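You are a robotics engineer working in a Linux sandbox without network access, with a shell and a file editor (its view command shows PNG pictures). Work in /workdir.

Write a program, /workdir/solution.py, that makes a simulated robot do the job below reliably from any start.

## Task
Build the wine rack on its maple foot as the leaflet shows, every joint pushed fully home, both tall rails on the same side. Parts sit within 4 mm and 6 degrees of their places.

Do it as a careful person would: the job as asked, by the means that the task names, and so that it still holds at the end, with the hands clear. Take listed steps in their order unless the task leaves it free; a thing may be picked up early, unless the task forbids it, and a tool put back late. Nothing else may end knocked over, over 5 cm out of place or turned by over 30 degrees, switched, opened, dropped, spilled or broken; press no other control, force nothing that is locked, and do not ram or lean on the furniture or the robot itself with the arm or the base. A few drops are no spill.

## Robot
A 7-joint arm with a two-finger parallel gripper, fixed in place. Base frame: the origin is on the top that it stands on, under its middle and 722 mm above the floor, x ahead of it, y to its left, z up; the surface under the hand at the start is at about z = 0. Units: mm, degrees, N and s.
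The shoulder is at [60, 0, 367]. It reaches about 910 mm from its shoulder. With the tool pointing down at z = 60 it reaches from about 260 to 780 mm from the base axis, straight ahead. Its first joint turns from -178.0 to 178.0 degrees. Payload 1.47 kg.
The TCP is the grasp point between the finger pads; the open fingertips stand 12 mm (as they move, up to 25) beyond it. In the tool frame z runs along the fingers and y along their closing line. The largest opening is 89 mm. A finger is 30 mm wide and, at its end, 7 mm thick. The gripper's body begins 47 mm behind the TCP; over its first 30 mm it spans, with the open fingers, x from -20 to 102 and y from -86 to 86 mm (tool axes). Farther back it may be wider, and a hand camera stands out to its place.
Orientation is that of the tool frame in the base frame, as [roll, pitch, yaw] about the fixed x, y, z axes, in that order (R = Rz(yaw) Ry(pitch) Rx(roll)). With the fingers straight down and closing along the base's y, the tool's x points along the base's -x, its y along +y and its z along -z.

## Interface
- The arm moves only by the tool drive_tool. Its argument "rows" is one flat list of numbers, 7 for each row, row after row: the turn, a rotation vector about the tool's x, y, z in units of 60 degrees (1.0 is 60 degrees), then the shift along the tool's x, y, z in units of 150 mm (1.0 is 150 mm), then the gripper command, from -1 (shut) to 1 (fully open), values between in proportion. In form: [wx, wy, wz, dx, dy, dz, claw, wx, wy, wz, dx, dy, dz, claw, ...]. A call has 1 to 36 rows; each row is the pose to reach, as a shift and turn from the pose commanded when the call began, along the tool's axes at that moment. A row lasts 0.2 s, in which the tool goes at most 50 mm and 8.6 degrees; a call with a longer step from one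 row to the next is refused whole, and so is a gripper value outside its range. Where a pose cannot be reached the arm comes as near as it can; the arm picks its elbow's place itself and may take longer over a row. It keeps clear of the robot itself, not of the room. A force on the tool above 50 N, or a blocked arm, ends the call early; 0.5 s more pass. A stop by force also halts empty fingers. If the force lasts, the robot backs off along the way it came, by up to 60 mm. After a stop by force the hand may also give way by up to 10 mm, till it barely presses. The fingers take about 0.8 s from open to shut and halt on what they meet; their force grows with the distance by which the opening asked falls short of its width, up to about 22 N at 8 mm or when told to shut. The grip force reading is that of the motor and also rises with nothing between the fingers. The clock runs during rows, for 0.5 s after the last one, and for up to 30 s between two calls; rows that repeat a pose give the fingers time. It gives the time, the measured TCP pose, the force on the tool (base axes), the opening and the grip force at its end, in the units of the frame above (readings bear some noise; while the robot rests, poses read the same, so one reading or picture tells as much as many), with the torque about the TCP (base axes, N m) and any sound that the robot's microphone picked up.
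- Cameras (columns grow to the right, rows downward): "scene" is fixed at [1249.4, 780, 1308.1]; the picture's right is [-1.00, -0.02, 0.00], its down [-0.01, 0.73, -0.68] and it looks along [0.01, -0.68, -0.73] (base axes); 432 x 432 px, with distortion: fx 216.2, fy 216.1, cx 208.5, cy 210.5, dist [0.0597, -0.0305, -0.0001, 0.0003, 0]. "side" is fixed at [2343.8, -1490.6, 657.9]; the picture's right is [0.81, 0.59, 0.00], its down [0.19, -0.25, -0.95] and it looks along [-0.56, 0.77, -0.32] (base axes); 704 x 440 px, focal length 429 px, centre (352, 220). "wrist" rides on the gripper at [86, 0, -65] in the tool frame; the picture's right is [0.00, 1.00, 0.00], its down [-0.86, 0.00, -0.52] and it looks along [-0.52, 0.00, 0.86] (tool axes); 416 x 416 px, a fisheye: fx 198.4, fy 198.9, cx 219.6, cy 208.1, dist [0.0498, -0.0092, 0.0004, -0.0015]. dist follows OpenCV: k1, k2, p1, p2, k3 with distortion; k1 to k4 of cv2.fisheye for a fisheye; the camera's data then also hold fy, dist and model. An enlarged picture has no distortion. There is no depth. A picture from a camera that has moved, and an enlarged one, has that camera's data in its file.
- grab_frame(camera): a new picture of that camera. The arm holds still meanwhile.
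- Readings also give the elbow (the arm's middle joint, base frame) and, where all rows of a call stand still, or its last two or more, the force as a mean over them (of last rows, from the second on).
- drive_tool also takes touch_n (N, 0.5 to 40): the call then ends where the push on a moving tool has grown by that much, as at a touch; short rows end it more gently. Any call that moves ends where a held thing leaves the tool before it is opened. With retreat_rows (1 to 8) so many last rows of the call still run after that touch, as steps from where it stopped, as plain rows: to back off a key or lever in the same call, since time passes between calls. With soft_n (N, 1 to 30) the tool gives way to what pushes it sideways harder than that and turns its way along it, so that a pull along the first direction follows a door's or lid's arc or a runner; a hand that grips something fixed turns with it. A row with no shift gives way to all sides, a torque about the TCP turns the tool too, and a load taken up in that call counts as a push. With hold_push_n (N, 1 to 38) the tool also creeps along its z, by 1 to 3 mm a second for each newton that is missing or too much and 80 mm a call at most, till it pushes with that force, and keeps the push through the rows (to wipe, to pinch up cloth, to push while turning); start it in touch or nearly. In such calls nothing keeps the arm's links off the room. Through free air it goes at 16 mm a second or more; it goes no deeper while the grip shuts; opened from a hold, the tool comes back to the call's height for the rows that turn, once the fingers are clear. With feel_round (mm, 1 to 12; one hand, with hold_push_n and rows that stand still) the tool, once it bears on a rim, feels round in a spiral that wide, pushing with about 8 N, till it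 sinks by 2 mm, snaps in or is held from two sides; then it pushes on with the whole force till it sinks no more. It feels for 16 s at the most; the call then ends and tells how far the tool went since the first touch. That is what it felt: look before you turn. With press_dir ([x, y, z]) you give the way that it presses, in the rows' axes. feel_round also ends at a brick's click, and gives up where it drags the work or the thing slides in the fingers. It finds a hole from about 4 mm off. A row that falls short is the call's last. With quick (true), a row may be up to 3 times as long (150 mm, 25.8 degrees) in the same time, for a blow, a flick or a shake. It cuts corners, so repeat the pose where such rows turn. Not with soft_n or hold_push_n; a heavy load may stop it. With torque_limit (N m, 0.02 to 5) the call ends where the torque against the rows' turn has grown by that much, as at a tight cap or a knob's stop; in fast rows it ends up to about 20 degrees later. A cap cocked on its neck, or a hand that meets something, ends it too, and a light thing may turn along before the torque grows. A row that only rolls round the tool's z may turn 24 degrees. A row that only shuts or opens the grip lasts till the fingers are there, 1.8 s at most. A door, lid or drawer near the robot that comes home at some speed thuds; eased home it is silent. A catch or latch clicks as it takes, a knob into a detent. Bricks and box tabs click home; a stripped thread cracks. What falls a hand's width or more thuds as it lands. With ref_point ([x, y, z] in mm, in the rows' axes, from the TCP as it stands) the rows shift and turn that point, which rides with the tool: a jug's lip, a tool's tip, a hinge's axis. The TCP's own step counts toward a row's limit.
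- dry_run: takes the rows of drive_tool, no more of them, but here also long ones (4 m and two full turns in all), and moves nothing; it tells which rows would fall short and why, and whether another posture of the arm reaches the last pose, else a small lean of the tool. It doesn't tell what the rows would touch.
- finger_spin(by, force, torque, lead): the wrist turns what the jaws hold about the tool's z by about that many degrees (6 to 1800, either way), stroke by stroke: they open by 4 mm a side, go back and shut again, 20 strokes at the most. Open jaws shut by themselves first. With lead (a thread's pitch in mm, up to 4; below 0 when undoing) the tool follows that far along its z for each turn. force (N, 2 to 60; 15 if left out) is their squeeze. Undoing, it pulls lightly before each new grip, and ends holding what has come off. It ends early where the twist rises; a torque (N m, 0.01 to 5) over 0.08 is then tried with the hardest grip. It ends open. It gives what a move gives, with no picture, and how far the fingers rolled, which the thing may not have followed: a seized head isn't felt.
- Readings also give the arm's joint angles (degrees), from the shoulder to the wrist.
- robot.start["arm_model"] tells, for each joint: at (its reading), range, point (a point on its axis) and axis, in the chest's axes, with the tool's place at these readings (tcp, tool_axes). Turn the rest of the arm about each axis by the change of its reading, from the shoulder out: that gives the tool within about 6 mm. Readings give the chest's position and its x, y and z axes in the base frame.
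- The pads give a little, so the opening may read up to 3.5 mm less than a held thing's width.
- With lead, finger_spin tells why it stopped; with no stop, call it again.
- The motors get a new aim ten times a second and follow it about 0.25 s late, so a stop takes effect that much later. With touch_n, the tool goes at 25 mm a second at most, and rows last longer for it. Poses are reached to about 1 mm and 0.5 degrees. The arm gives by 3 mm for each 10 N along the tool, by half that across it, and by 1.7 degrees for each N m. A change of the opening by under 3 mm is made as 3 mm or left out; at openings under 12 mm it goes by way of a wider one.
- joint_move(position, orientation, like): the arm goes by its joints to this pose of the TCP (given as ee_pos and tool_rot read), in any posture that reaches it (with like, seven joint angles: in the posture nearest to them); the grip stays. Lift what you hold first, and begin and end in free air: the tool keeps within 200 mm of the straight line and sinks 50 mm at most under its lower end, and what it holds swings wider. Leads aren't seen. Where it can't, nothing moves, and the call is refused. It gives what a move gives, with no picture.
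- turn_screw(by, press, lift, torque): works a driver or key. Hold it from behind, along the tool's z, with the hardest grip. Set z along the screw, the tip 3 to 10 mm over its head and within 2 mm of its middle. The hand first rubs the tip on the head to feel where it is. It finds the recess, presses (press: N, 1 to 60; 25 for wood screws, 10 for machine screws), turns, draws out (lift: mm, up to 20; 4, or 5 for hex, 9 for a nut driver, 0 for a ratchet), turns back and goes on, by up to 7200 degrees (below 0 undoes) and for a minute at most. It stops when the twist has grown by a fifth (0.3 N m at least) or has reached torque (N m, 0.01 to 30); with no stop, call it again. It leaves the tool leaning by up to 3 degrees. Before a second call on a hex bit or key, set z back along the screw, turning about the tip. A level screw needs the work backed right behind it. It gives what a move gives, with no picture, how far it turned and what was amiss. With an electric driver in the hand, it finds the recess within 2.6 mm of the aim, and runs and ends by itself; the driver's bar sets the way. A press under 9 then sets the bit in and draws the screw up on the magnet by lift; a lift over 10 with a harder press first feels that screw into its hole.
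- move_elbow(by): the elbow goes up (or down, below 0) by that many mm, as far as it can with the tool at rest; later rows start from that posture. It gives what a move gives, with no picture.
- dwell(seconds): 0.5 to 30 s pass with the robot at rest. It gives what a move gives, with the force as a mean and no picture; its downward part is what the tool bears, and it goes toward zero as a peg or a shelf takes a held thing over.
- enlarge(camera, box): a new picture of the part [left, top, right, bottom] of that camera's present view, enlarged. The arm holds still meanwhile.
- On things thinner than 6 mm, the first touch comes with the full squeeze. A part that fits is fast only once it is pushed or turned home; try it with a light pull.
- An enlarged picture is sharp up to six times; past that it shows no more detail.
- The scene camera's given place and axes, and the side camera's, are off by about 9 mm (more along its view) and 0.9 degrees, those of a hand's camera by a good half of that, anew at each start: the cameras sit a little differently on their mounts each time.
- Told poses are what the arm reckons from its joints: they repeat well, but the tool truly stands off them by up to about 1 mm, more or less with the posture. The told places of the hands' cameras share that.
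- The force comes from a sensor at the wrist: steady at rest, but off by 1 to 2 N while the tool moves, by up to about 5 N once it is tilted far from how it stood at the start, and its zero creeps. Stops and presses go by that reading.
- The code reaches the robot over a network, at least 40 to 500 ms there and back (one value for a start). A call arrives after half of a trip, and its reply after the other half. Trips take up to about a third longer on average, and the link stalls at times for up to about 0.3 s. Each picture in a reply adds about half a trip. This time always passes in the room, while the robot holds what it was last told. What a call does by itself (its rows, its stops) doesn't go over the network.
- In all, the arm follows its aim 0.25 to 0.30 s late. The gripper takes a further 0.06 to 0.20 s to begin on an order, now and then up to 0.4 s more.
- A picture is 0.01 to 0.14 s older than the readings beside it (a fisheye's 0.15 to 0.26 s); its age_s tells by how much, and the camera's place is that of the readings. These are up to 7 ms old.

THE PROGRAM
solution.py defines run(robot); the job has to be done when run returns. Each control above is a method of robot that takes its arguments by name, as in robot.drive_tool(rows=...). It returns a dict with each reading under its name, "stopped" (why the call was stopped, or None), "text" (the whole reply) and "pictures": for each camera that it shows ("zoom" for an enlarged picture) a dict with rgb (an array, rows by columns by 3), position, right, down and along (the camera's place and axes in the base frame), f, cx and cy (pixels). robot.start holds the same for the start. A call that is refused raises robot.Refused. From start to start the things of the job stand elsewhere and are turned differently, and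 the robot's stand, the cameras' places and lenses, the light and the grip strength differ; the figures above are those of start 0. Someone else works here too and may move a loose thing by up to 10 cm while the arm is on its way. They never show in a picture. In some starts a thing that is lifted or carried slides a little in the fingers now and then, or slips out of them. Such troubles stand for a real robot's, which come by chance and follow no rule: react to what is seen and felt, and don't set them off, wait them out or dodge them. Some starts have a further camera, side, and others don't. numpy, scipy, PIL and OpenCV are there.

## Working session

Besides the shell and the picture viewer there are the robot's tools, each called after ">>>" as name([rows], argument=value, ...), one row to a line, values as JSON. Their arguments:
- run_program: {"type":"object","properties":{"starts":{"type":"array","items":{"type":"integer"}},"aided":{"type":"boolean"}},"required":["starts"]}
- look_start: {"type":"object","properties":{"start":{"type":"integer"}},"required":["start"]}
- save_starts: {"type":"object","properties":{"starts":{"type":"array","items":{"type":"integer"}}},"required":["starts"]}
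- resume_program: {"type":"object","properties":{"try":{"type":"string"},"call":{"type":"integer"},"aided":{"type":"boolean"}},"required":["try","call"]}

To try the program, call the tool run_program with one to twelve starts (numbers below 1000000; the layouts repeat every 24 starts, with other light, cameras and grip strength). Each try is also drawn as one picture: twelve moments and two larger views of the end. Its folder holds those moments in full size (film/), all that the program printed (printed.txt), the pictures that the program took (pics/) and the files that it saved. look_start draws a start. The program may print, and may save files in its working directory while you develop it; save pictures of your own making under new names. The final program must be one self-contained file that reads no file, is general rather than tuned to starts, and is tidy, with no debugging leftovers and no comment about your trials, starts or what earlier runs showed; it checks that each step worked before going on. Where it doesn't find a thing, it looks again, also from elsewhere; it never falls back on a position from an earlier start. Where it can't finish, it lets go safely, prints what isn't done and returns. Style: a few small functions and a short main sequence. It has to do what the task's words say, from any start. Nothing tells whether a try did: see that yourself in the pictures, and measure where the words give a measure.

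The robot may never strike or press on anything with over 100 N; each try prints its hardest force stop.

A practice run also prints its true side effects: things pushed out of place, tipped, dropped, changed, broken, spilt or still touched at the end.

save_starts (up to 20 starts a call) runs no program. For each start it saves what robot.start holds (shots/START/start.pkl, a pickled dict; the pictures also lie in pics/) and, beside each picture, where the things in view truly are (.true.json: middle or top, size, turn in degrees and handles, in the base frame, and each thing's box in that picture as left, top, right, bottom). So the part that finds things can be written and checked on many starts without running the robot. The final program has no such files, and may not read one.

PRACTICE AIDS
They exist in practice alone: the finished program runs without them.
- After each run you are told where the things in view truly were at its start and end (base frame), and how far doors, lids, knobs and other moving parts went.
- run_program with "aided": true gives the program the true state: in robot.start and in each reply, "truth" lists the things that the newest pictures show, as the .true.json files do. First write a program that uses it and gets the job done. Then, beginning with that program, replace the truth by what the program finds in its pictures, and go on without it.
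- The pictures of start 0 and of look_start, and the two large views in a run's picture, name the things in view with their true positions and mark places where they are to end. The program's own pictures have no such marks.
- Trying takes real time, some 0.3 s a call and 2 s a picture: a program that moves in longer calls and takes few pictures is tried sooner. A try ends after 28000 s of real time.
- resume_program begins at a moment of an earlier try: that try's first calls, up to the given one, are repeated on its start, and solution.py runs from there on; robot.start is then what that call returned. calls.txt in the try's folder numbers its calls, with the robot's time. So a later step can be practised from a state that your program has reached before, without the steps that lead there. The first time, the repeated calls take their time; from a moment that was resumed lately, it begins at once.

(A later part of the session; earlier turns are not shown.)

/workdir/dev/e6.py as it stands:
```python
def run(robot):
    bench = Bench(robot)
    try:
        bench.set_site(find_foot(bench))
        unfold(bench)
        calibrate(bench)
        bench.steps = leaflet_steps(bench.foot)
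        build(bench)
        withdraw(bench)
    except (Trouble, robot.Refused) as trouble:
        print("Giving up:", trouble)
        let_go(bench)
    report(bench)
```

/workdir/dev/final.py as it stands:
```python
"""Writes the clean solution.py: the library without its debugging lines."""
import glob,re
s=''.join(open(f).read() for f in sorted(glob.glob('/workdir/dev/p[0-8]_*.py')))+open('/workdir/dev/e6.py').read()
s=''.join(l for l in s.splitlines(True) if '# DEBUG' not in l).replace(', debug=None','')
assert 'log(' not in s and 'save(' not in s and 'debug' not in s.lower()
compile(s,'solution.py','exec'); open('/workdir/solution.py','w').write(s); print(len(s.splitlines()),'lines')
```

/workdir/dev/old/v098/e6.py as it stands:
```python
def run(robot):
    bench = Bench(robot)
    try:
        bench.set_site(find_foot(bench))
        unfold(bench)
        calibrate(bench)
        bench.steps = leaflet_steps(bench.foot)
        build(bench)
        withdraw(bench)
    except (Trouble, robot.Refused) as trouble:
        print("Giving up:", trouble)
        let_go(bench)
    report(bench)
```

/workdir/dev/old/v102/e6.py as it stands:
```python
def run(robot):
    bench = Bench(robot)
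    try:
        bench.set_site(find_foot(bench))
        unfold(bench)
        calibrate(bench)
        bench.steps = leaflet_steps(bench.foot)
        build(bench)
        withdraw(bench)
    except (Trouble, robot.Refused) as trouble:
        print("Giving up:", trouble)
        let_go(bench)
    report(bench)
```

```bash
cd /workdir && python dev/final.py && wc -l solution.py && awk 'length>120' solution.py && python -m pyflakes solution.py; diff dev/old/final_102.py solution.py
```

```text
1774 lines
1774 solution.py
946a947
> HIGH_STATIONS, HIGH = ((110, -140), (-30, -70), (-30, 140), (130, 70)), 130
973c974
<             yield from (centred(shape, middle - drop * Z, *turn) for drop in (0, 9))
---
>             yield from (centred(shape, middle + rise * Z, *turn) for rise in (0, -9, 9, 18))
982,986c983,994
<     for reaches in ((7, 5, 3), (2, 1, 1)):
<         fits = sorted((refine(shape, pose, views, slack(pose), reaches, others, shape.centre) for pose in poses),
<                       key=lambda fit: -fit.evidence)
<         poses = [fit.pose for fit in fits[:5]]
<     return fits[0]
---
> 
>     def ranked(starts, reaches):
>         fits = (refine(shape, pose, views, slack(pose), reaches, others, shape.centre) for pose in starts)
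>         return sorted(fits, key=lambda fit: -fit.evidence)
> 
>     def best_of(starts):
>         return ranked([fit.pose for fit in ranked(starts, (7, 5, 3))[:5]], (2, 1, 1))[0]
>     best = best_of(poses)
>     leans = not shape.turned and np.abs(best.pose[2, :3]).max() < 0.99
>     if leans and best.support > 0.6:  # the edges of a leaning board are easily taken for one another
>         best = best_of([best.pose @ frame(roll=roll) for roll in (0, -15, 15)])
>     return best
1111,1115c1119,1121
< def survey(bench):
<     """Looks over the board from several sides."""
<     views = []
<     for x, y in STATIONS:
<         bench.travel(*bench.viewpoints(apply(bench.site, [x, y, 0])))
---
> def views_from(bench, stations, height):
>     for x, y in stations:
>         bench.travel(*bench.viewpoints(apply(bench.site, [x, y, height])))
1118c1124,1129
<         views.append(bench.eye.wide())
---
>         yield bench.eye.wide()
> 
> 
> def survey(bench):
>     """Looks over the board from several sides; after setbacks or if a part is missing, also down on the rack."""
>     views = list(views_from(bench, STATIONS, 0))
1121a1133,1135
>     if bench.setbacks > 1 or any(missing(bench, shape) for shape in KIT):
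>         views += views_from(bench, HIGH_STATIONS, HIGH)
>         identify(bench, views)
python3.13: No module named pyflakes
```

>>> run_program(starts=[6012,6013,6014,6015,6016,6017,6018,6019,6020,6021,6022,6023])

```text
start 6012: the program ran to its end; ended at 1086 s after 663 calls; force stops 0; side effects: none; picture: runs/106_start6012/film.png
truly, at the start (base frame, mm): tall notched rail middle [375.0, -535.0, 45.0], turned 180.0 degrees; low scalloped rail middle [375.0, -591.0, 35.0], turned 180.0 degrees; notched maple runner middle [375.0, -150.0, 25.0], turned 90.0 degrees; tall notched rail middle [375.0, -647.0, 45.0], turned 180.0 degrees; low scalloped rail middle [375.0, -703.0, 35.0], turned 180.0 degrees; notched maple runner middle [375.0, -93.0, 25.0], turned 90.0 degrees; turned walnut post middle [480.0, 28.0, 89.0], turned 90.0 degrees; red finial middle [236.0, -111.0, 27.0], turned -15.0 degrees; turned walnut post middle [410.0, 28.0, 89.0], turned 90.0 degrees; red finial middle [216.0, -51.0, 27.0], turned -80.0 degrees; turned walnut post middle [340.0, 28.0, 89.0], turned 90.0 degrees; red finial middle [317.0, -17.0, 27.0], turned -134.0 degrees; turned walnut post middle [270.0, 28.0, 89.0], turned 90.0 degrees; red finial middle [260.0, -47.0, 27.0], turned -175.0 degrees; wine rack leaflet middle [89.0, -402.0, 133.0], turned 91.0 degrees; maple rack foot middle [345.0, -340.0, 25.0], turned 90.0 degrees
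truly, at the end (base frame, mm): tall notched rail middle [403.0, -339.0, 45.0], turned 90.0 degrees; low scalloped rail middle [283.0, -339.0, 35.0], turned -90.0 degrees; notched maple runner middle [344.0, -469.0, 146.0], turned 90.0 degrees; tall notched rail middle [403.0, -339.0, 166.0], turned 90.0 degrees; low scalloped rail middle [283.0, -339.0, 156.0], turned -90.0 degrees; notched maple runner middle [343.0, -209.0, 146.0], turned 90.0 degrees; turned walnut post middle [437.0, -469.0, 97.0], turned 45.0 degrees; red finial middle [437.0, -469.0, 174.0], turned -18.0 degrees; turned walnut post middle [436.0, -209.0, 97.0], turned 67.0 degrees; red finial middle [251.0, -209.0, 174.0], turned -94.0 degrees; turned walnut post middle [251.0, -470.0, 97.0], turned 15.0 degrees; red finial middle [436.0, -209.0, 174.0], turned -151.0 degrees; turned walnut post middle [250.0, -209.0, 97.0], turned 31.0 degrees; red finial middle [251.0, -470.0, 174.0], turned 168.0 degrees; maple rack foot middle [343.0, -339.0, 25.0], turned 90.0 degrees; wine rack parts board middle [375.0, -340.0, 15.0], turned 90.0 degrees
Trying again: a low rail is not in the fingers
Trying again: a low rail is not in the fingers
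Trying again: a runner is not in the fingers
The rack is built.

start 6013: the program ran to its end; ended at 978 s after 558 calls; force stops 0; side effects: none; picture: runs/106_start6013/film.png
truly, at the start (base frame, mm): tall notched rail middle [375.0, -585.0, 45.0], turned 180.0 degrees; low scalloped rail middle [375.0, -641.0, 35.0], turned 180.0 degrees; notched maple runner middle [375.0, -200.0, 25.0], turned 90.0 degrees; tall notched rail middle [375.0, -697.0, 45.0], turned 180.0 degrees; low scalloped rail middle [390.0, -767.0, 37.0], turned -8.0 degrees; notched maple runner middle [375.0, -143.0, 25.0], turned 90.0 degrees; turned walnut post middle [480.0, -22.0, 89.0], turned 90.0 degrees; red finial middle [295.0, -100.0, 27.0], turned 92.0 degrees; turned walnut post middle [410.0, -22.0, 89.0], turned 90.0 degrees; red finial middle [383.0, -65.0, 27.0], turned -59.0 degrees; turned walnut post middle [340.0, -22.0, 89.0], turned 90.0 degrees; red finial middle [185.0, 21.0, 12.0], turned -91.0 degrees; turned walnut post middle [270.0, -22.0, 89.0], turned 90.0 degrees; red finial middle [492.0, -252.0, 27.0], turned 5.0 degrees; maple rack foot middle [345.0, -390.0, 25.0], turned 90.0 degrees; wine rack leaflet middle [55.0, -446.0, 133.0], turned 97.0 degrees
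truly, at the end (base frame, mm): tall notched rail middle [404.0, -387.0, 45.0], turned 89.0 degrees; low scalloped rail middle [283.0, -385.0, 35.0], turned 89.0 degrees; notched maple runner middle [342.0, -516.0, 146.0], turned 89.0 degrees; tall notched rail middle [404.0, -387.0, 166.0], turned -91.0 degrees; low scalloped rail middle [284.0, -385.0, 156.0], turned 89.0 degrees; notched maple runner middle [346.0, -256.0, 146.0], turned 89.0 degrees; turned walnut post middle [435.0, -517.0, 97.0], turned 31.0 degrees; red finial middle [250.0, -515.0, 174.0], turned 91.0 degrees; turned walnut post middle [439.0, -257.0, 97.0], turned 59.0 degrees; red finial middle [438.0, -257.0, 174.0], turned 2.0 degrees; turned walnut post middle [249.0, -515.0, 97.0], turned 13.0 degrees; red finial middle [253.0, -256.0, 174.0], turned 120.0 degrees; turned walnut post middle [253.0, -255.0, 97.0], turned 31.0 degrees; red finial middle [435.0, -517.0, 174.0], turned 5.0 degrees; maple rack foot middle [344.0, -386.0, 25.0], turned 89.0 degrees; wine rack parts board middle [374.0, -388.0, 15.0], turned 90.0 degrees
The rack is built.

start 6014: the program ran to its end; ended at 1113 s after 663 calls; force stops 0; side effects: none; picture: runs/106_start6014/film.png
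truly, at the start (base frame, mm): tall notched rail middle [375.0, -585.0, 45.0], turned 180.0 degrees; low scalloped rail middle [375.0, -641.0, 35.0], turned -180.0 degrees; notched maple runner middle [375.0, -200.0, 25.0], turned 90.0 degrees; tall notched rail middle [375.0, -697.0, 45.0], turned 180.0 degrees; low scalloped rail middle [375.0, -753.0, 35.0], turned -180.0 degrees; notched maple runner middle [375.0, -143.0, 25.0], turned 90.0 degrees; turned walnut post middle [480.0, -22.0, 89.0], turned 90.0 degrees; red finial middle [549.0, -238.0, 15.0], turned -154.0 degrees; turned walnut post middle [410.0, -22.0, 89.0], turned 90.0 degrees; red finial middle [549.0, -352.0, 15.0], turned -15.0 degrees; turned walnut post middle [340.0, -22.0, 89.0], turned 90.0 degrees; red finial middle [508.0, -284.0, 27.0], turned -108.0 degrees; turned walnut post middle [270.0, -22.0, 89.0], turned 90.0 degrees; red finial middle [201.0, -234.0, 15.0], turned -66.0 degrees; maple rack foot middle [345.0, -390.0, 25.0], turned 90.0 degrees; wine rack parts board middle [375.0, -390.0, 15.0], turned 90.0 degrees
truly, at the end (base frame, mm): tall notched rail middle [405.0, -389.0, 45.0], turned 90.0 degrees; low scalloped rail middle [284.0, -389.0, 35.0], turned 90.0 degrees; notched maple runner middle [345.0, -519.0, 146.0], turned 90.0 degrees; tall notched rail middle [405.0, -389.0, 166.0], turned -90.0 degrees; low scalloped rail middle [285.0, -389.0, 156.0], turned -90.0 degrees; notched maple runner middle [345.0, -259.0, 146.0], turned 90.0 degrees; turned walnut post middle [438.0, -519.0, 97.0], turned 32.0 degrees; red finial middle [251.0, -519.0, 174.0], turned -126.0 degrees; turned walnut post middle [438.0, -259.0, 97.0], turned 55.0 degrees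; red finial middle [438.0, -518.0, 174.0], turned 149.0 degrees; turned walnut post middle [252.0, -519.0, 97.0], turned 32.0 degrees; red finial middle [438.0, -259.0, 174.0], turned -90.0 degrees; turned walnut post middle [252.0, -259.0, 97.0], turned 30.0 degrees; red finial middle [252.0, -259.0, 174.0], turned 120.0 degrees; maple rack foot middle [345.0, -389.0, 25.0], turned 90.0 degrees; wine rack parts board middle [375.0, -390.0, 15.0], turned 90.0 degrees
Trying again: the arm was stopped on its way: stopped in row 5: the held thing left the tool; the commanded pose is now the measured one
Trying again: a finial has turned in the fingers
The rack is built.

start 6015: the program ran to its end; ended at 798 s after 544 calls; force stops 0; side effects: none; picture: runs/106_start6015/film.png
truly, at the start (base frame, mm): tall notched rail middle [679.0, -148.0, 45.0], turned -135.0 degrees; low scalloped rail middle [718.0, -188.0, 35.0], turned -135.0 degrees; notched maple runner middle [406.0, 124.0, 25.0], turned 135.0 degrees; tall notched rail middle [758.0, -228.0, 45.0], turned -135.0 degrees; low scalloped rail middle [798.0, -267.0, 35.0], turned -135.0 degrees; notched maple runner middle [366.0, 164.0, 25.0], turned 135.0 degrees; turned walnut post middle [355.0, 324.0, 89.0], turned 135.0 degrees; red finial middle [197.0, 117.0, 27.0], turned 66.0 degrees; turned walnut post middle [305.0, 274.0, 89.0], turned 135.0 degrees; red finial middle [591.0, 96.0, 27.0], turned -62.0 degrees; turned walnut post middle [256.0, 225.0, 89.0], turned 135.0 degrees; red finial middle [506.0, 224.0, 27.0], turned 150.0 degrees; turned walnut post middle [206.0, 175.0, 89.0], turned 135.0 degrees; red finial middle [306.0, 169.0, 27.0], turned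 -167.0 degrees; wine rack leaflet middle [337.0, -306.0, 133.0], turned 137.0 degrees; maple rack foot middle [520.0, -32.0, 25.0], turned 135.0 degrees
truly, at the end (base frame, mm): tall notched rail middle [561.0, 11.0, 45.0], turned 135.0 degrees; low scalloped rail middle [476.0, -74.0, 35.0], turned 135.0 degrees; notched maple runner middle [610.0, -123.0, 146.0], turned 135.0 degrees; tall notched rail middle [561.0, 11.0, 166.0], turned -45.0 degrees; low scalloped rail middle [476.0, -74.0, 156.0], turned -45.0 degrees; notched maple runner middle [427.0, 61.0, 146.0], turned 135.0 degrees; turned walnut post middle [676.0, -57.0, 97.0], turned 90.0 degrees; red finial middle [361.0, -5.0, 174.0], turned 128.0 degrees; turned walnut post middle [492.0, 126.0, 97.0], turned 105.0 degrees; red finial middle [677.0, -57.0, 174.0], turned -72.0 degrees; turned walnut post middle [545.0, -189.0, 97.0], turned 76.0 degrees; red finial middle [492.0, 127.0, 174.0], turned 149.0 degrees; turned walnut post middle [361.0, -5.0, 97.0], turned 92.0 degrees; red finial middle [545.0, -189.0, 174.0], turned -166.0 degrees; maple rack foot middle [518.0, -31.0, 25.0], turned 135.0 degrees; wine rack parts board middle [541.0, -11.0, 15.0], turned 135.0 degrees
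Trying again: a finial is not where it was
The rack is built.

start 6016: the program ran to its end; ended at 920 s after 615 calls; force stops 0; side effects: none; picture: runs/106_start6016/film.png
truly, at the start (base frame, mm): tall notched rail middle [375.0, -585.0, 45.0], turned 180.0 degrees; low scalloped rail middle [375.0, -641.0, 35.0], turned 180.0 degrees; notched maple runner middle [375.0, -200.0, 25.0], turned 90.0 degrees; tall notched rail middle [375.0, -697.0, 45.0], turned 180.0 degrees; low scalloped rail middle [375.0, -753.0, 35.0], turned 180.0 degrees; notched maple runner middle [375.0, -143.0, 25.0], turned 90.0 degrees; turned walnut post middle [480.0, -22.0, 89.0], turned 90.0 degrees; red finial middle [514.0, -117.0, 27.0], turned -68.0 degrees; turned walnut post middle [410.0, -22.0, 89.0], turned 90.0 degrees; red finial middle [190.0, -194.0, 12.0], turned -106.0 degrees; turned walnut post middle [340.0, -22.0, 89.0], turned 90.0 degrees; turned walnut post middle [270.0, -22.0, 89.0], turned 90.0 degrees; red finial middle [423.0, -76.0, 27.0], turned -153.0 degrees; wine rack leaflet middle [14.0, -378.0, 133.0], turned 77.0 degrees; maple rack foot middle [345.0, -390.0, 25.0], turned 90.0 degrees; wine rack parts board middle [375.0, -390.0, 15.0], turned 90.0 degrees
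truly, at the end (base frame, mm): tall notched rail middle [404.0, -389.0, 45.0], turned 90.0 degrees; low scalloped rail middle [284.0, -389.0, 35.0], turned 90.0 degrees; notched maple runner middle [344.0, -520.0, 146.0], turned 90.0 degrees; tall notched rail middle [404.0, -389.0, 166.0], turned -90.0 degrees; low scalloped rail middle [284.0, -389.0, 156.0], turned -90.0 degrees; notched maple runner middle [344.0, -259.0, 146.0], turned 90.0 degrees; turned walnut post middle [437.0, -519.0, 97.0], turned 31.0 degrees; red finial middle [437.0, -260.0, 174.0], turned -69.0 degrees; turned walnut post middle [437.0, -259.0, 97.0], turned 59.0 degrees; red finial middle [438.0, -519.0, 174.0], turned -118.0 degrees; turned walnut post middle [251.0, -520.0, 97.0], turned 13.0 degrees; red finial middle [252.0, -520.0, 174.0], turned 8.0 degrees; turned walnut post middle [251.0, -259.0, 97.0], turned 31.0 degrees; red finial middle [251.0, -259.0, 174.0], turned -108.0 degrees; maple rack foot middle [344.0, -389.0, 25.0], turned 90.0 degrees; wine rack parts board middle [375.0, -390.0, 15.0], turned 90.0 degrees
Trying again: a finial has turned in the fingers
The rack is built.

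start 6017: the program ran to its end; ended at 770 s after 514 calls; force stops 0; side effects: none; picture: runs/106_start6017/film.png
truly, at the start (base frame, mm): tall notched rail middle [375.0, -585.0, 45.0], turned 180.0 degrees; low scalloped rail middle [375.0, -641.0, 35.0], turned 180.0 degrees; notched maple runner middle [375.0, -200.0, 25.0], turned 90.0 degrees; tall notched rail middle [375.0, -697.0, 45.0], turned 180.0 degrees; low scalloped rail middle [375.0, -753.0, 35.0], turned 180.0 degrees; notched maple runner middle [375.0, -143.0, 25.0], turned 90.0 degrees; turned walnut post middle [480.0, -22.0, 89.0], turned 90.0 degrees; red finial middle [513.0, -205.0, 27.0], turned 108.0 degrees; turned walnut post middle [410.0, -22.0, 89.0], turned 90.0 degrees; red finial middle [502.0, -405.0, 27.0], turned 131.0 degrees; turned walnut post middle [340.0, -22.0, 89.0], turned 90.0 degrees; red finial middle [427.0, 34.0, 12.0], turned 169.0 degrees; turned walnut post middle [270.0, -22.0, 89.0], turned 90.0 degrees; red finial middle [237.0, -115.0, 27.0], turned 72.0 degrees
truly, at the end (base frame, mm): tall notched rail middle [404.0, -389.0, 45.0], turned 90.0 degrees; low scalloped rail middle [284.0, -388.0, 35.0], turned 90.0 degrees; notched maple runner middle [344.0, -518.0, 146.0], turned 90.0 degrees; tall notched rail middle [404.0, -389.0, 166.0], turned -90.0 degrees; low scalloped rail middle [284.0, -388.0, 156.0], turned -90.0 degrees; notched maple runner middle [345.0, -258.0, 146.0], turned 90.0 degrees; turned walnut post middle [437.0, -519.0, 97.0], turned 31.0 degrees; red finial middle [251.0, -518.0, 174.0], turned 124.0 degrees; turned walnut post middle [438.0, -259.0, 97.0], turned 61.0 degrees; red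 finial middle [438.0, -259.0, 174.0], turned 159.0 degrees; turned walnut post middle [251.0, -518.0, 97.0], turned 13.0 degrees; red finial middle [437.0, -518.0, 174.0], turned 30.0 degrees; turned walnut post middle [252.0, -258.0, 97.0], turned 32.0 degrees; red finial middle [252.0, -258.0, 174.0], turned 76.0 degrees; maple rack foot middle [344.0, -388.0, 25.0], turned 90.0 degrees; wine rack parts board middle [375.0, -390.0, 15.0], turned 90.0 degrees
The rack is built.

start 6018: the program ran to its end; ended at 1031 s after 647 calls; force stops 0; side effects: none; picture: runs/106_start6018/film.png
truly, at the start (base frame, mm): tall notched rail middle [375.0, -585.0, 45.0], turned 180.0 degrees; low scalloped rail middle [375.0, -641.0, 35.0], turned 180.0 degrees; notched maple runner middle [375.0, -200.0, 25.0], turned 90.0 degrees; tall notched rail middle [375.0, -697.0, 45.0], turned 180.0 degrees; low scalloped rail middle [375.0, -753.0, 35.0], turned 180.0 degrees; notched maple runner middle [375.0, -143.0, 25.0], turned 90.0 degrees; turned walnut post middle [480.0, -22.0, 89.0], turned 90.0 degrees; red finial middle [520.0, -179.0, 27.0], turned 78.0 degrees; turned walnut post middle [410.0, -22.0, 89.0], turned 90.0 degrees; red finial middle [534.0, -306.0, 27.0], turned -160.0 degrees; turned walnut post middle [340.0, -22.0, 89.0], turned 90.0 degrees; red finial middle [529.0, -52.0, 27.0], turned -168.0 degrees; turned walnut post middle [270.0, -22.0, 89.0], turned 90.0 degrees; red finial middle [188.0, -101.0, 12.0], turned -118.0 degrees; wine rack parts board middle [375.0, -390.0, 15.0], turned 90.0 degrees
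truly, at the end (base frame, mm): tall notched rail middle [404.0, -388.0, 45.0], turned 90.0 degrees; low scalloped rail middle [284.0, -389.0, 35.0], turned 90.0 degrees; notched maple runner middle [345.0, -519.0, 146.0], turned 90.0 degrees; tall notched rail middle [404.0, -388.0, 166.0], turned -90.0 degrees; low scalloped rail middle [284.0, -389.0, 156.0], turned -90.0 degrees; notched maple runner middle [344.0, -259.0, 146.0], turned 90.0 degrees; turned walnut post middle [438.0, -518.0, 97.0], turned 31.0 degrees; red finial middle [437.0, -258.0, 174.0], turned 79.0 degrees; turned walnut post middle [437.0, -258.0, 97.0], turned 60.0 degrees; red finial middle [438.0, -518.0, 174.0], turned -144.0 degrees; turned walnut post middle [252.0, -519.0, 97.0], turned 15.0 degrees; red finial middle [252.0, -519.0, 174.0], turned 180.0 degrees; turned walnut post middle [251.0, -258.0, 97.0], turned 23.0 degrees; red finial middle [251.0, -258.0, 174.0], turned -137.0 degrees; maple rack foot middle [344.0, -388.0, 25.0], turned 90.0 degrees; wine rack parts board middle [375.0, -390.0, 15.0], turned 90.0 degrees
Trying again: a low rail is not in the fingers
Trying again: a low rail is not in the fingers
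The rack is built.

start 6019: the program ran to its end; ended at 891 s after 567 calls; force stops 0; side effects: none; picture: runs/106_start6019/film.png
truly, at the start (base frame, mm): tall notched rail middle [375.0, -535.0, 45.0], turned 180.0 degrees; low scalloped rail middle [375.0, -591.0, 35.0], turned 180.0 degrees; notched maple runner middle [375.0, -150.0, 25.0], turned 90.0 degrees; tall notched rail middle [375.0, -647.0, 45.0], turned 180.0 degrees; low scalloped rail middle [375.0, -703.0, 35.0], turned 180.0 degrees; notched maple runner middle [554.0, -146.0, 13.0], turned 178.0 degrees; turned walnut post middle [480.0, 28.0, 89.0], turned 90.0 degrees; red finial middle [510.0, -323.0, 27.0], turned -134.0 degrees; turned walnut post middle [410.0, 28.0, 89.0], turned 90.0 degrees; red finial middle [266.0, -86.0, 27.0], turned 87.0 degrees; turned walnut post middle [340.0, 28.0, 89.0], turned 90.0 degrees; red finial middle [450.0, -64.0, 27.0], turned 40.0 degrees; turned walnut post middle [270.0, 28.0, 89.0], turned 90.0 degrees; red finial middle [459.0, -114.0, 27.0], turned 180.0 degrees; maple rack foot middle [345.0, -340.0, 25.0], turned 90.0 degrees; wine rack parts board middle [375.0, -340.0, 15.0], turned 90.0 degrees
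truly, at the end (base frame, mm): tall notched rail middle [405.0, -338.0, 45.0], turned 90.0 degrees; low scalloped rail middle [285.0, -337.0, 35.0], turned 90.0 degrees; notched maple runner middle [346.0, -208.0, 146.0], turned -90.0 degrees; tall notched rail middle [405.0, -338.0, 166.0], turned 90.0 degrees; low scalloped rail middle [285.0, -337.0, 156.0], turned -90.0 degrees; notched maple runner middle [345.0, -468.0, 146.0], turned -90.0 degrees; turned walnut post middle [437.0, -468.0, 97.0], turned 45.0 degrees; red finial middle [438.0, -468.0, 174.0], turned -120.0 degrees; turned walnut post middle [439.0, -208.0, 97.0], turned 60.0 degrees; red finial middle [254.0, -207.0, 174.0], turned -2.0 degrees; turned walnut post middle [251.0, -467.0, 97.0], turned 22.0 degrees; red finial middle [252.0, -467.0, 174.0], turned 42.0 degrees; turned walnut post middle [253.0, -207.0, 97.0], turned 32.0 degrees; red finial middle [439.0, -209.0, 174.0], turned -179.0 degrees; maple rack foot middle [345.0, -338.0, 25.0], turned 90.0 degrees; wine rack parts board middle [375.0, -340.0, 15.0], turned 90.0 degrees
Trying again: a finial has turned in the fingers
The rack is built.

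start 6020: the program ran to its end; ended at 930 s after 556 calls; force stops 0; side effects: none; picture: runs/106_start6020/film.png
truly, at the start (base frame, mm): tall notched rail middle [375.0, -585.0, 45.0], turned 180.0 degrees; low scalloped rail middle [375.0, -641.0, 35.0], turned 180.0 degrees; notched maple runner middle [375.0, -200.0, 25.0], turned 90.0 degrees; tall notched rail middle [375.0, -697.0, 45.0], turned 180.0 degrees; low scalloped rail middle [375.0, -753.0, 35.0], turned 180.0 degrees; notched maple runner middle [430.0, -82.0, 25.0], turned -80.0 degrees; turned walnut post middle [480.0, -22.0, 89.0], turned 90.0 degrees; red finial middle [534.0, -148.0, 27.0], turned 120.0 degrees; turned walnut post middle [410.0, -22.0, 89.0], turned 90.0 degrees; red finial middle [356.0, 24.0, 15.0], turned 0.0 degrees; turned walnut post middle [340.0, -22.0, 89.0], turned 90.0 degrees; red finial middle [532.0, -218.0, 27.0], turned -154.0 degrees; turned walnut post middle [270.0, -22.0, 89.0], turned 90.0 degrees; red finial middle [183.0, -11.0, 12.0], turned -64.0 degrees; wine rack parts board middle [375.0, -390.0, 15.0], turned 90.0 degrees; maple rack foot middle [345.0, -390.0, 25.0], turned 90.0 degrees
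truly, at the end (base frame, mm): tall notched rail middle [404.0, -388.0, 45.0], turned 90.0 degrees; low scalloped rail middle [284.0, -389.0, 35.0], turned 90.0 degrees; notched maple runner middle [345.0, -519.0, 146.0], turned 90.0 degrees; tall notched rail middle [404.0, -388.0, 166.0], turned -90.0 degrees; low scalloped rail middle [285.0, -389.0, 156.0], turned -90.0 degrees; notched maple runner middle [344.0, -259.0, 146.0], turned 90.0 degrees; turned walnut post middle [438.0, -518.0, 97.0], turned 32.0 degrees; red finial middle [437.0, -258.0, 174.0], turned 120.0 degrees; turned walnut post middle [437.0, -258.0, 97.0], turned 60.0 degrees; red finial middle [252.0, -519.0, 174.0], turned 61.0 degrees; turned walnut post middle [252.0, -519.0, 97.0], turned 15.0 degrees; red finial middle [438.0, -518.0, 174.0], turned -138.0 degrees; turned walnut post middle [251.0, -259.0, 97.0], turned 45.0 degrees; red finial middle [251.0, -259.0, 174.0], turned 74.0 degrees; maple rack foot middle [344.0, -388.0, 25.0], turned 90.0 degrees; wine rack parts board middle [375.0, -390.0, 15.0], turned 90.0 degrees
The rack is built.

start 6021: the program ran to its end; ended at 936 s after 590 calls; force stops 0; side effects: none; picture: runs/106_start6021/film.png
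truly, at the start (base frame, mm): tall notched rail middle [375.0, -585.0, 45.0], turned 180.0 degrees; low scalloped rail middle [375.0, -641.0, 35.0], turned 180.0 degrees; notched maple runner middle [375.0, -200.0, 25.0], turned 90.0 degrees; tall notched rail middle [375.0, -697.0, 45.0], turned 180.0 degrees; low scalloped rail middle [375.0, -753.0, 35.0], turned 180.0 degrees; notched maple runner middle [375.0, -143.0, 25.0], turned 90.0 degrees; turned walnut post middle [480.0, -22.0, 89.0], turned 90.0 degrees; red finial middle [221.0, -161.0, 27.0], turned 0.0 degrees; turned walnut post middle [410.0, -22.0, 89.0], turned 90.0 degrees; red finial middle [525.0, -161.0, 27.0], turned -150.0 degrees; turned walnut post middle [340.0, -22.0, 89.0], turned 90.0 degrees; red finial middle [160.0, -110.0, 12.0], turned 165.0 degrees; turned walnut post middle [270.0, -22.0, 89.0], turned 90.0 degrees; red finial middle [344.0, -97.0, 27.0], turned -164.0 degrees; wine rack leaflet middle [48.0, -410.0, 133.0], turned 94.0 degrees; maple rack foot middle [345.0, -390.0, 25.0], turned 90.0 degrees
truly, at the end (base frame, mm): tall notched rail middle [404.0, -390.0, 45.0], turned 90.0 degrees; low scalloped rail middle [284.0, -390.0, 35.0], turned 90.0 degrees; notched maple runner middle [344.0, -520.0, 146.0], turned 90.0 degrees; tall notched rail middle [404.0, -390.0, 166.0], turned -90.0 degrees; low scalloped rail middle [284.0, -390.0, 156.0], turned -90.0 degrees; notched maple runner middle [345.0, -260.0, 146.0], turned 90.0 degrees; turned walnut post middle [437.0, -520.0, 97.0], turned 31.0 degrees; red finial middle [251.0, -519.0, 174.0], turned -30.0 degrees; turned walnut post middle [438.0, -260.0, 97.0], turned 60.0 degrees; red finial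 middle [437.0, -520.0, 174.0], turned -150.0 degrees; turned walnut post middle [251.0, -519.0, 97.0], turned 15.0 degrees; red finial middle [251.0, -260.0, 174.0], turned 165.0 degrees; turned walnut post middle [252.0, -260.0, 97.0], turned 32.0 degrees; red finial middle [438.0, -260.0, 174.0], turned -165.0 degrees; maple rack foot middle [344.0, -390.0, 25.0], turned 90.0 degrees; wine rack parts board middle [375.0, -390.0, 15.0], turned 90.0 degrees
Trying again: a tall rail is not in the fingers
The rack is built.

start 6022: the program ran to its end; ended at 946 s after 557 calls; force stops 0; side effects: none; picture: runs/106_start6022/film.png
truly, at the start (base frame, mm): tall notched rail middle [375.0, -585.0, 45.0], turned 180.0 degrees; low scalloped rail middle [375.0, -641.0, 35.0], turned 180.0 degrees; notched maple runner middle [375.0, -200.0, 25.0], turned 90.0 degrees; tall notched rail middle [375.0, -697.0, 45.0], turned 180.0 degrees; low scalloped rail middle [375.0, -753.0, 35.0], turned 180.0 degrees; notched maple runner middle [375.0, -143.0, 25.0], turned 90.0 degrees; turned walnut post middle [480.0, -22.0, 89.0], turned 90.0 degrees; red finial middle [216.0, -102.0, 27.0], turned 173.0 degrees; turned walnut post middle [410.0, -22.0, 89.0], turned 90.0 degrees; red finial middle [126.0, -198.0, 12.0], turned 105.0 degrees; turned walnut post middle [340.0, -22.0, 89.0], turned 90.0 degrees; red finial middle [506.0, -245.0, 27.0], turned 87.0 degrees; turned walnut post middle [270.0, -22.0, 89.0], turned 90.0 degrees; red finial middle [421.0, -82.0, 27.0], turned -22.0 degrees
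truly, at the end (base frame, mm): tall notched rail middle [404.0, -388.0, 45.0], turned 90.0 degrees; low scalloped rail middle [284.0, -388.0, 35.0], turned 90.0 degrees; notched maple runner middle [345.0, -518.0, 146.0], turned 90.0 degrees; tall notched rail middle [404.0, -388.0, 166.0], turned -90.0 degrees; low scalloped rail middle [284.0, -388.0, 156.0], turned -90.0 degrees; notched maple runner middle [344.0, -258.0, 146.0], turned 90.0 degrees; turned walnut post middle [438.0, -518.0, 97.0], turned 31.0 degrees; red finial middle [251.0, -258.0, 174.0], turned 172.0 degrees; turned walnut post middle [437.0, -258.0, 97.0], turned 60.0 degrees; red finial middle [438.0, -518.0, 174.0], turned -120.0 degrees; turned walnut post middle [252.0, -518.0, 97.0], turned 13.0 degrees; red finial middle [437.0, -258.0, 174.0], turned 72.0 degrees; turned walnut post middle [251.0, -258.0, 97.0], turned 32.0 degrees; red finial middle [252.0, -518.0, 174.0], turned -24.0 degrees; maple rack foot middle [344.0, -388.0, 25.0], turned 90.0 degrees; wine rack parts board middle [375.0, -390.0, 15.0], turned 90.0 degrees
The rack is built.

start 6023: the program ran to its end; ended at 876 s after 518 calls; force stops 0; side effects: none; picture: runs/106_start6023/film.png
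truly, at the start (base frame, mm): tall notched rail middle [375.0, -535.0, 45.0], turned 180.0 degrees; low scalloped rail middle [375.0, -591.0, 35.0], turned 180.0 degrees; notched maple runner middle [375.0, -150.0, 25.0], turned 90.0 degrees; tall notched rail middle [375.0, -647.0, 45.0], turned 180.0 degrees; low scalloped rail middle [375.0, -703.0, 35.0], turned 180.0 degrees; notched maple runner middle [375.0, -93.0, 25.0], turned 90.0 degrees; turned walnut post middle [480.0, 28.0, 89.0], turned 90.0 degrees; red finial middle [507.0, -227.0, 27.0], turned -144.0 degrees; turned walnut post middle [410.0, 28.0, 89.0], turned 90.0 degrees; red finial middle [189.0, -173.0, 12.0], turned 81.0 degrees; turned walnut post middle [340.0, 28.0, 89.0], turned 90.0 degrees; red finial middle [456.0, -51.0, 27.0], turned -172.0 degrees; turned walnut post middle [270.0, 28.0, 89.0], turned 90.0 degrees; red finial middle [499.0, -23.0, 27.0], turned 48.0 degrees; maple rack foot middle [345.0, -340.0, 25.0], turned 90.0 degrees; wine rack parts board middle [375.0, -340.0, 15.0], turned 90.0 degrees
truly, at the end (base frame, mm): tall notched rail middle [404.0, -338.0, 45.0], turned 90.0 degrees; low scalloped rail middle [284.0, -338.0, 35.0], turned 90.0 degrees; notched maple runner middle [345.0, -468.0, 146.0], turned 90.0 degrees; tall notched rail middle [404.0, -338.0, 166.0], turned 90.0 degrees; low scalloped rail middle [284.0, -338.0, 156.0], turned -90.0 degrees; notched maple runner middle [344.0, -208.0, 146.0], turned 90.0 degrees; turned walnut post middle [437.0, -468.0, 97.0], turned 45.0 degrees; red finial middle [437.0, -208.0, 174.0], turned -143.0 degrees; turned walnut post middle [437.0, -208.0, 97.0], turned 60.0 degrees; red finial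 middle [438.0, -468.0, 174.0], turned 84.0 degrees; turned walnut post middle [252.0, -468.0, 97.0], turned 14.0 degrees; red finial middle [252.0, -468.0, 174.0], turned 178.0 degrees; turned walnut post middle [252.0, -208.0, 97.0], turned 33.0 degrees; red finial middle [252.0, -208.0, 174.0], turned -57.0 degrees; maple rack foot middle [344.0, -338.0, 25.0], turned 90.0 degrees; wine rack parts board middle [375.0, -340.0, 15.0], turned 90.0 degrees
The rack is built.
```

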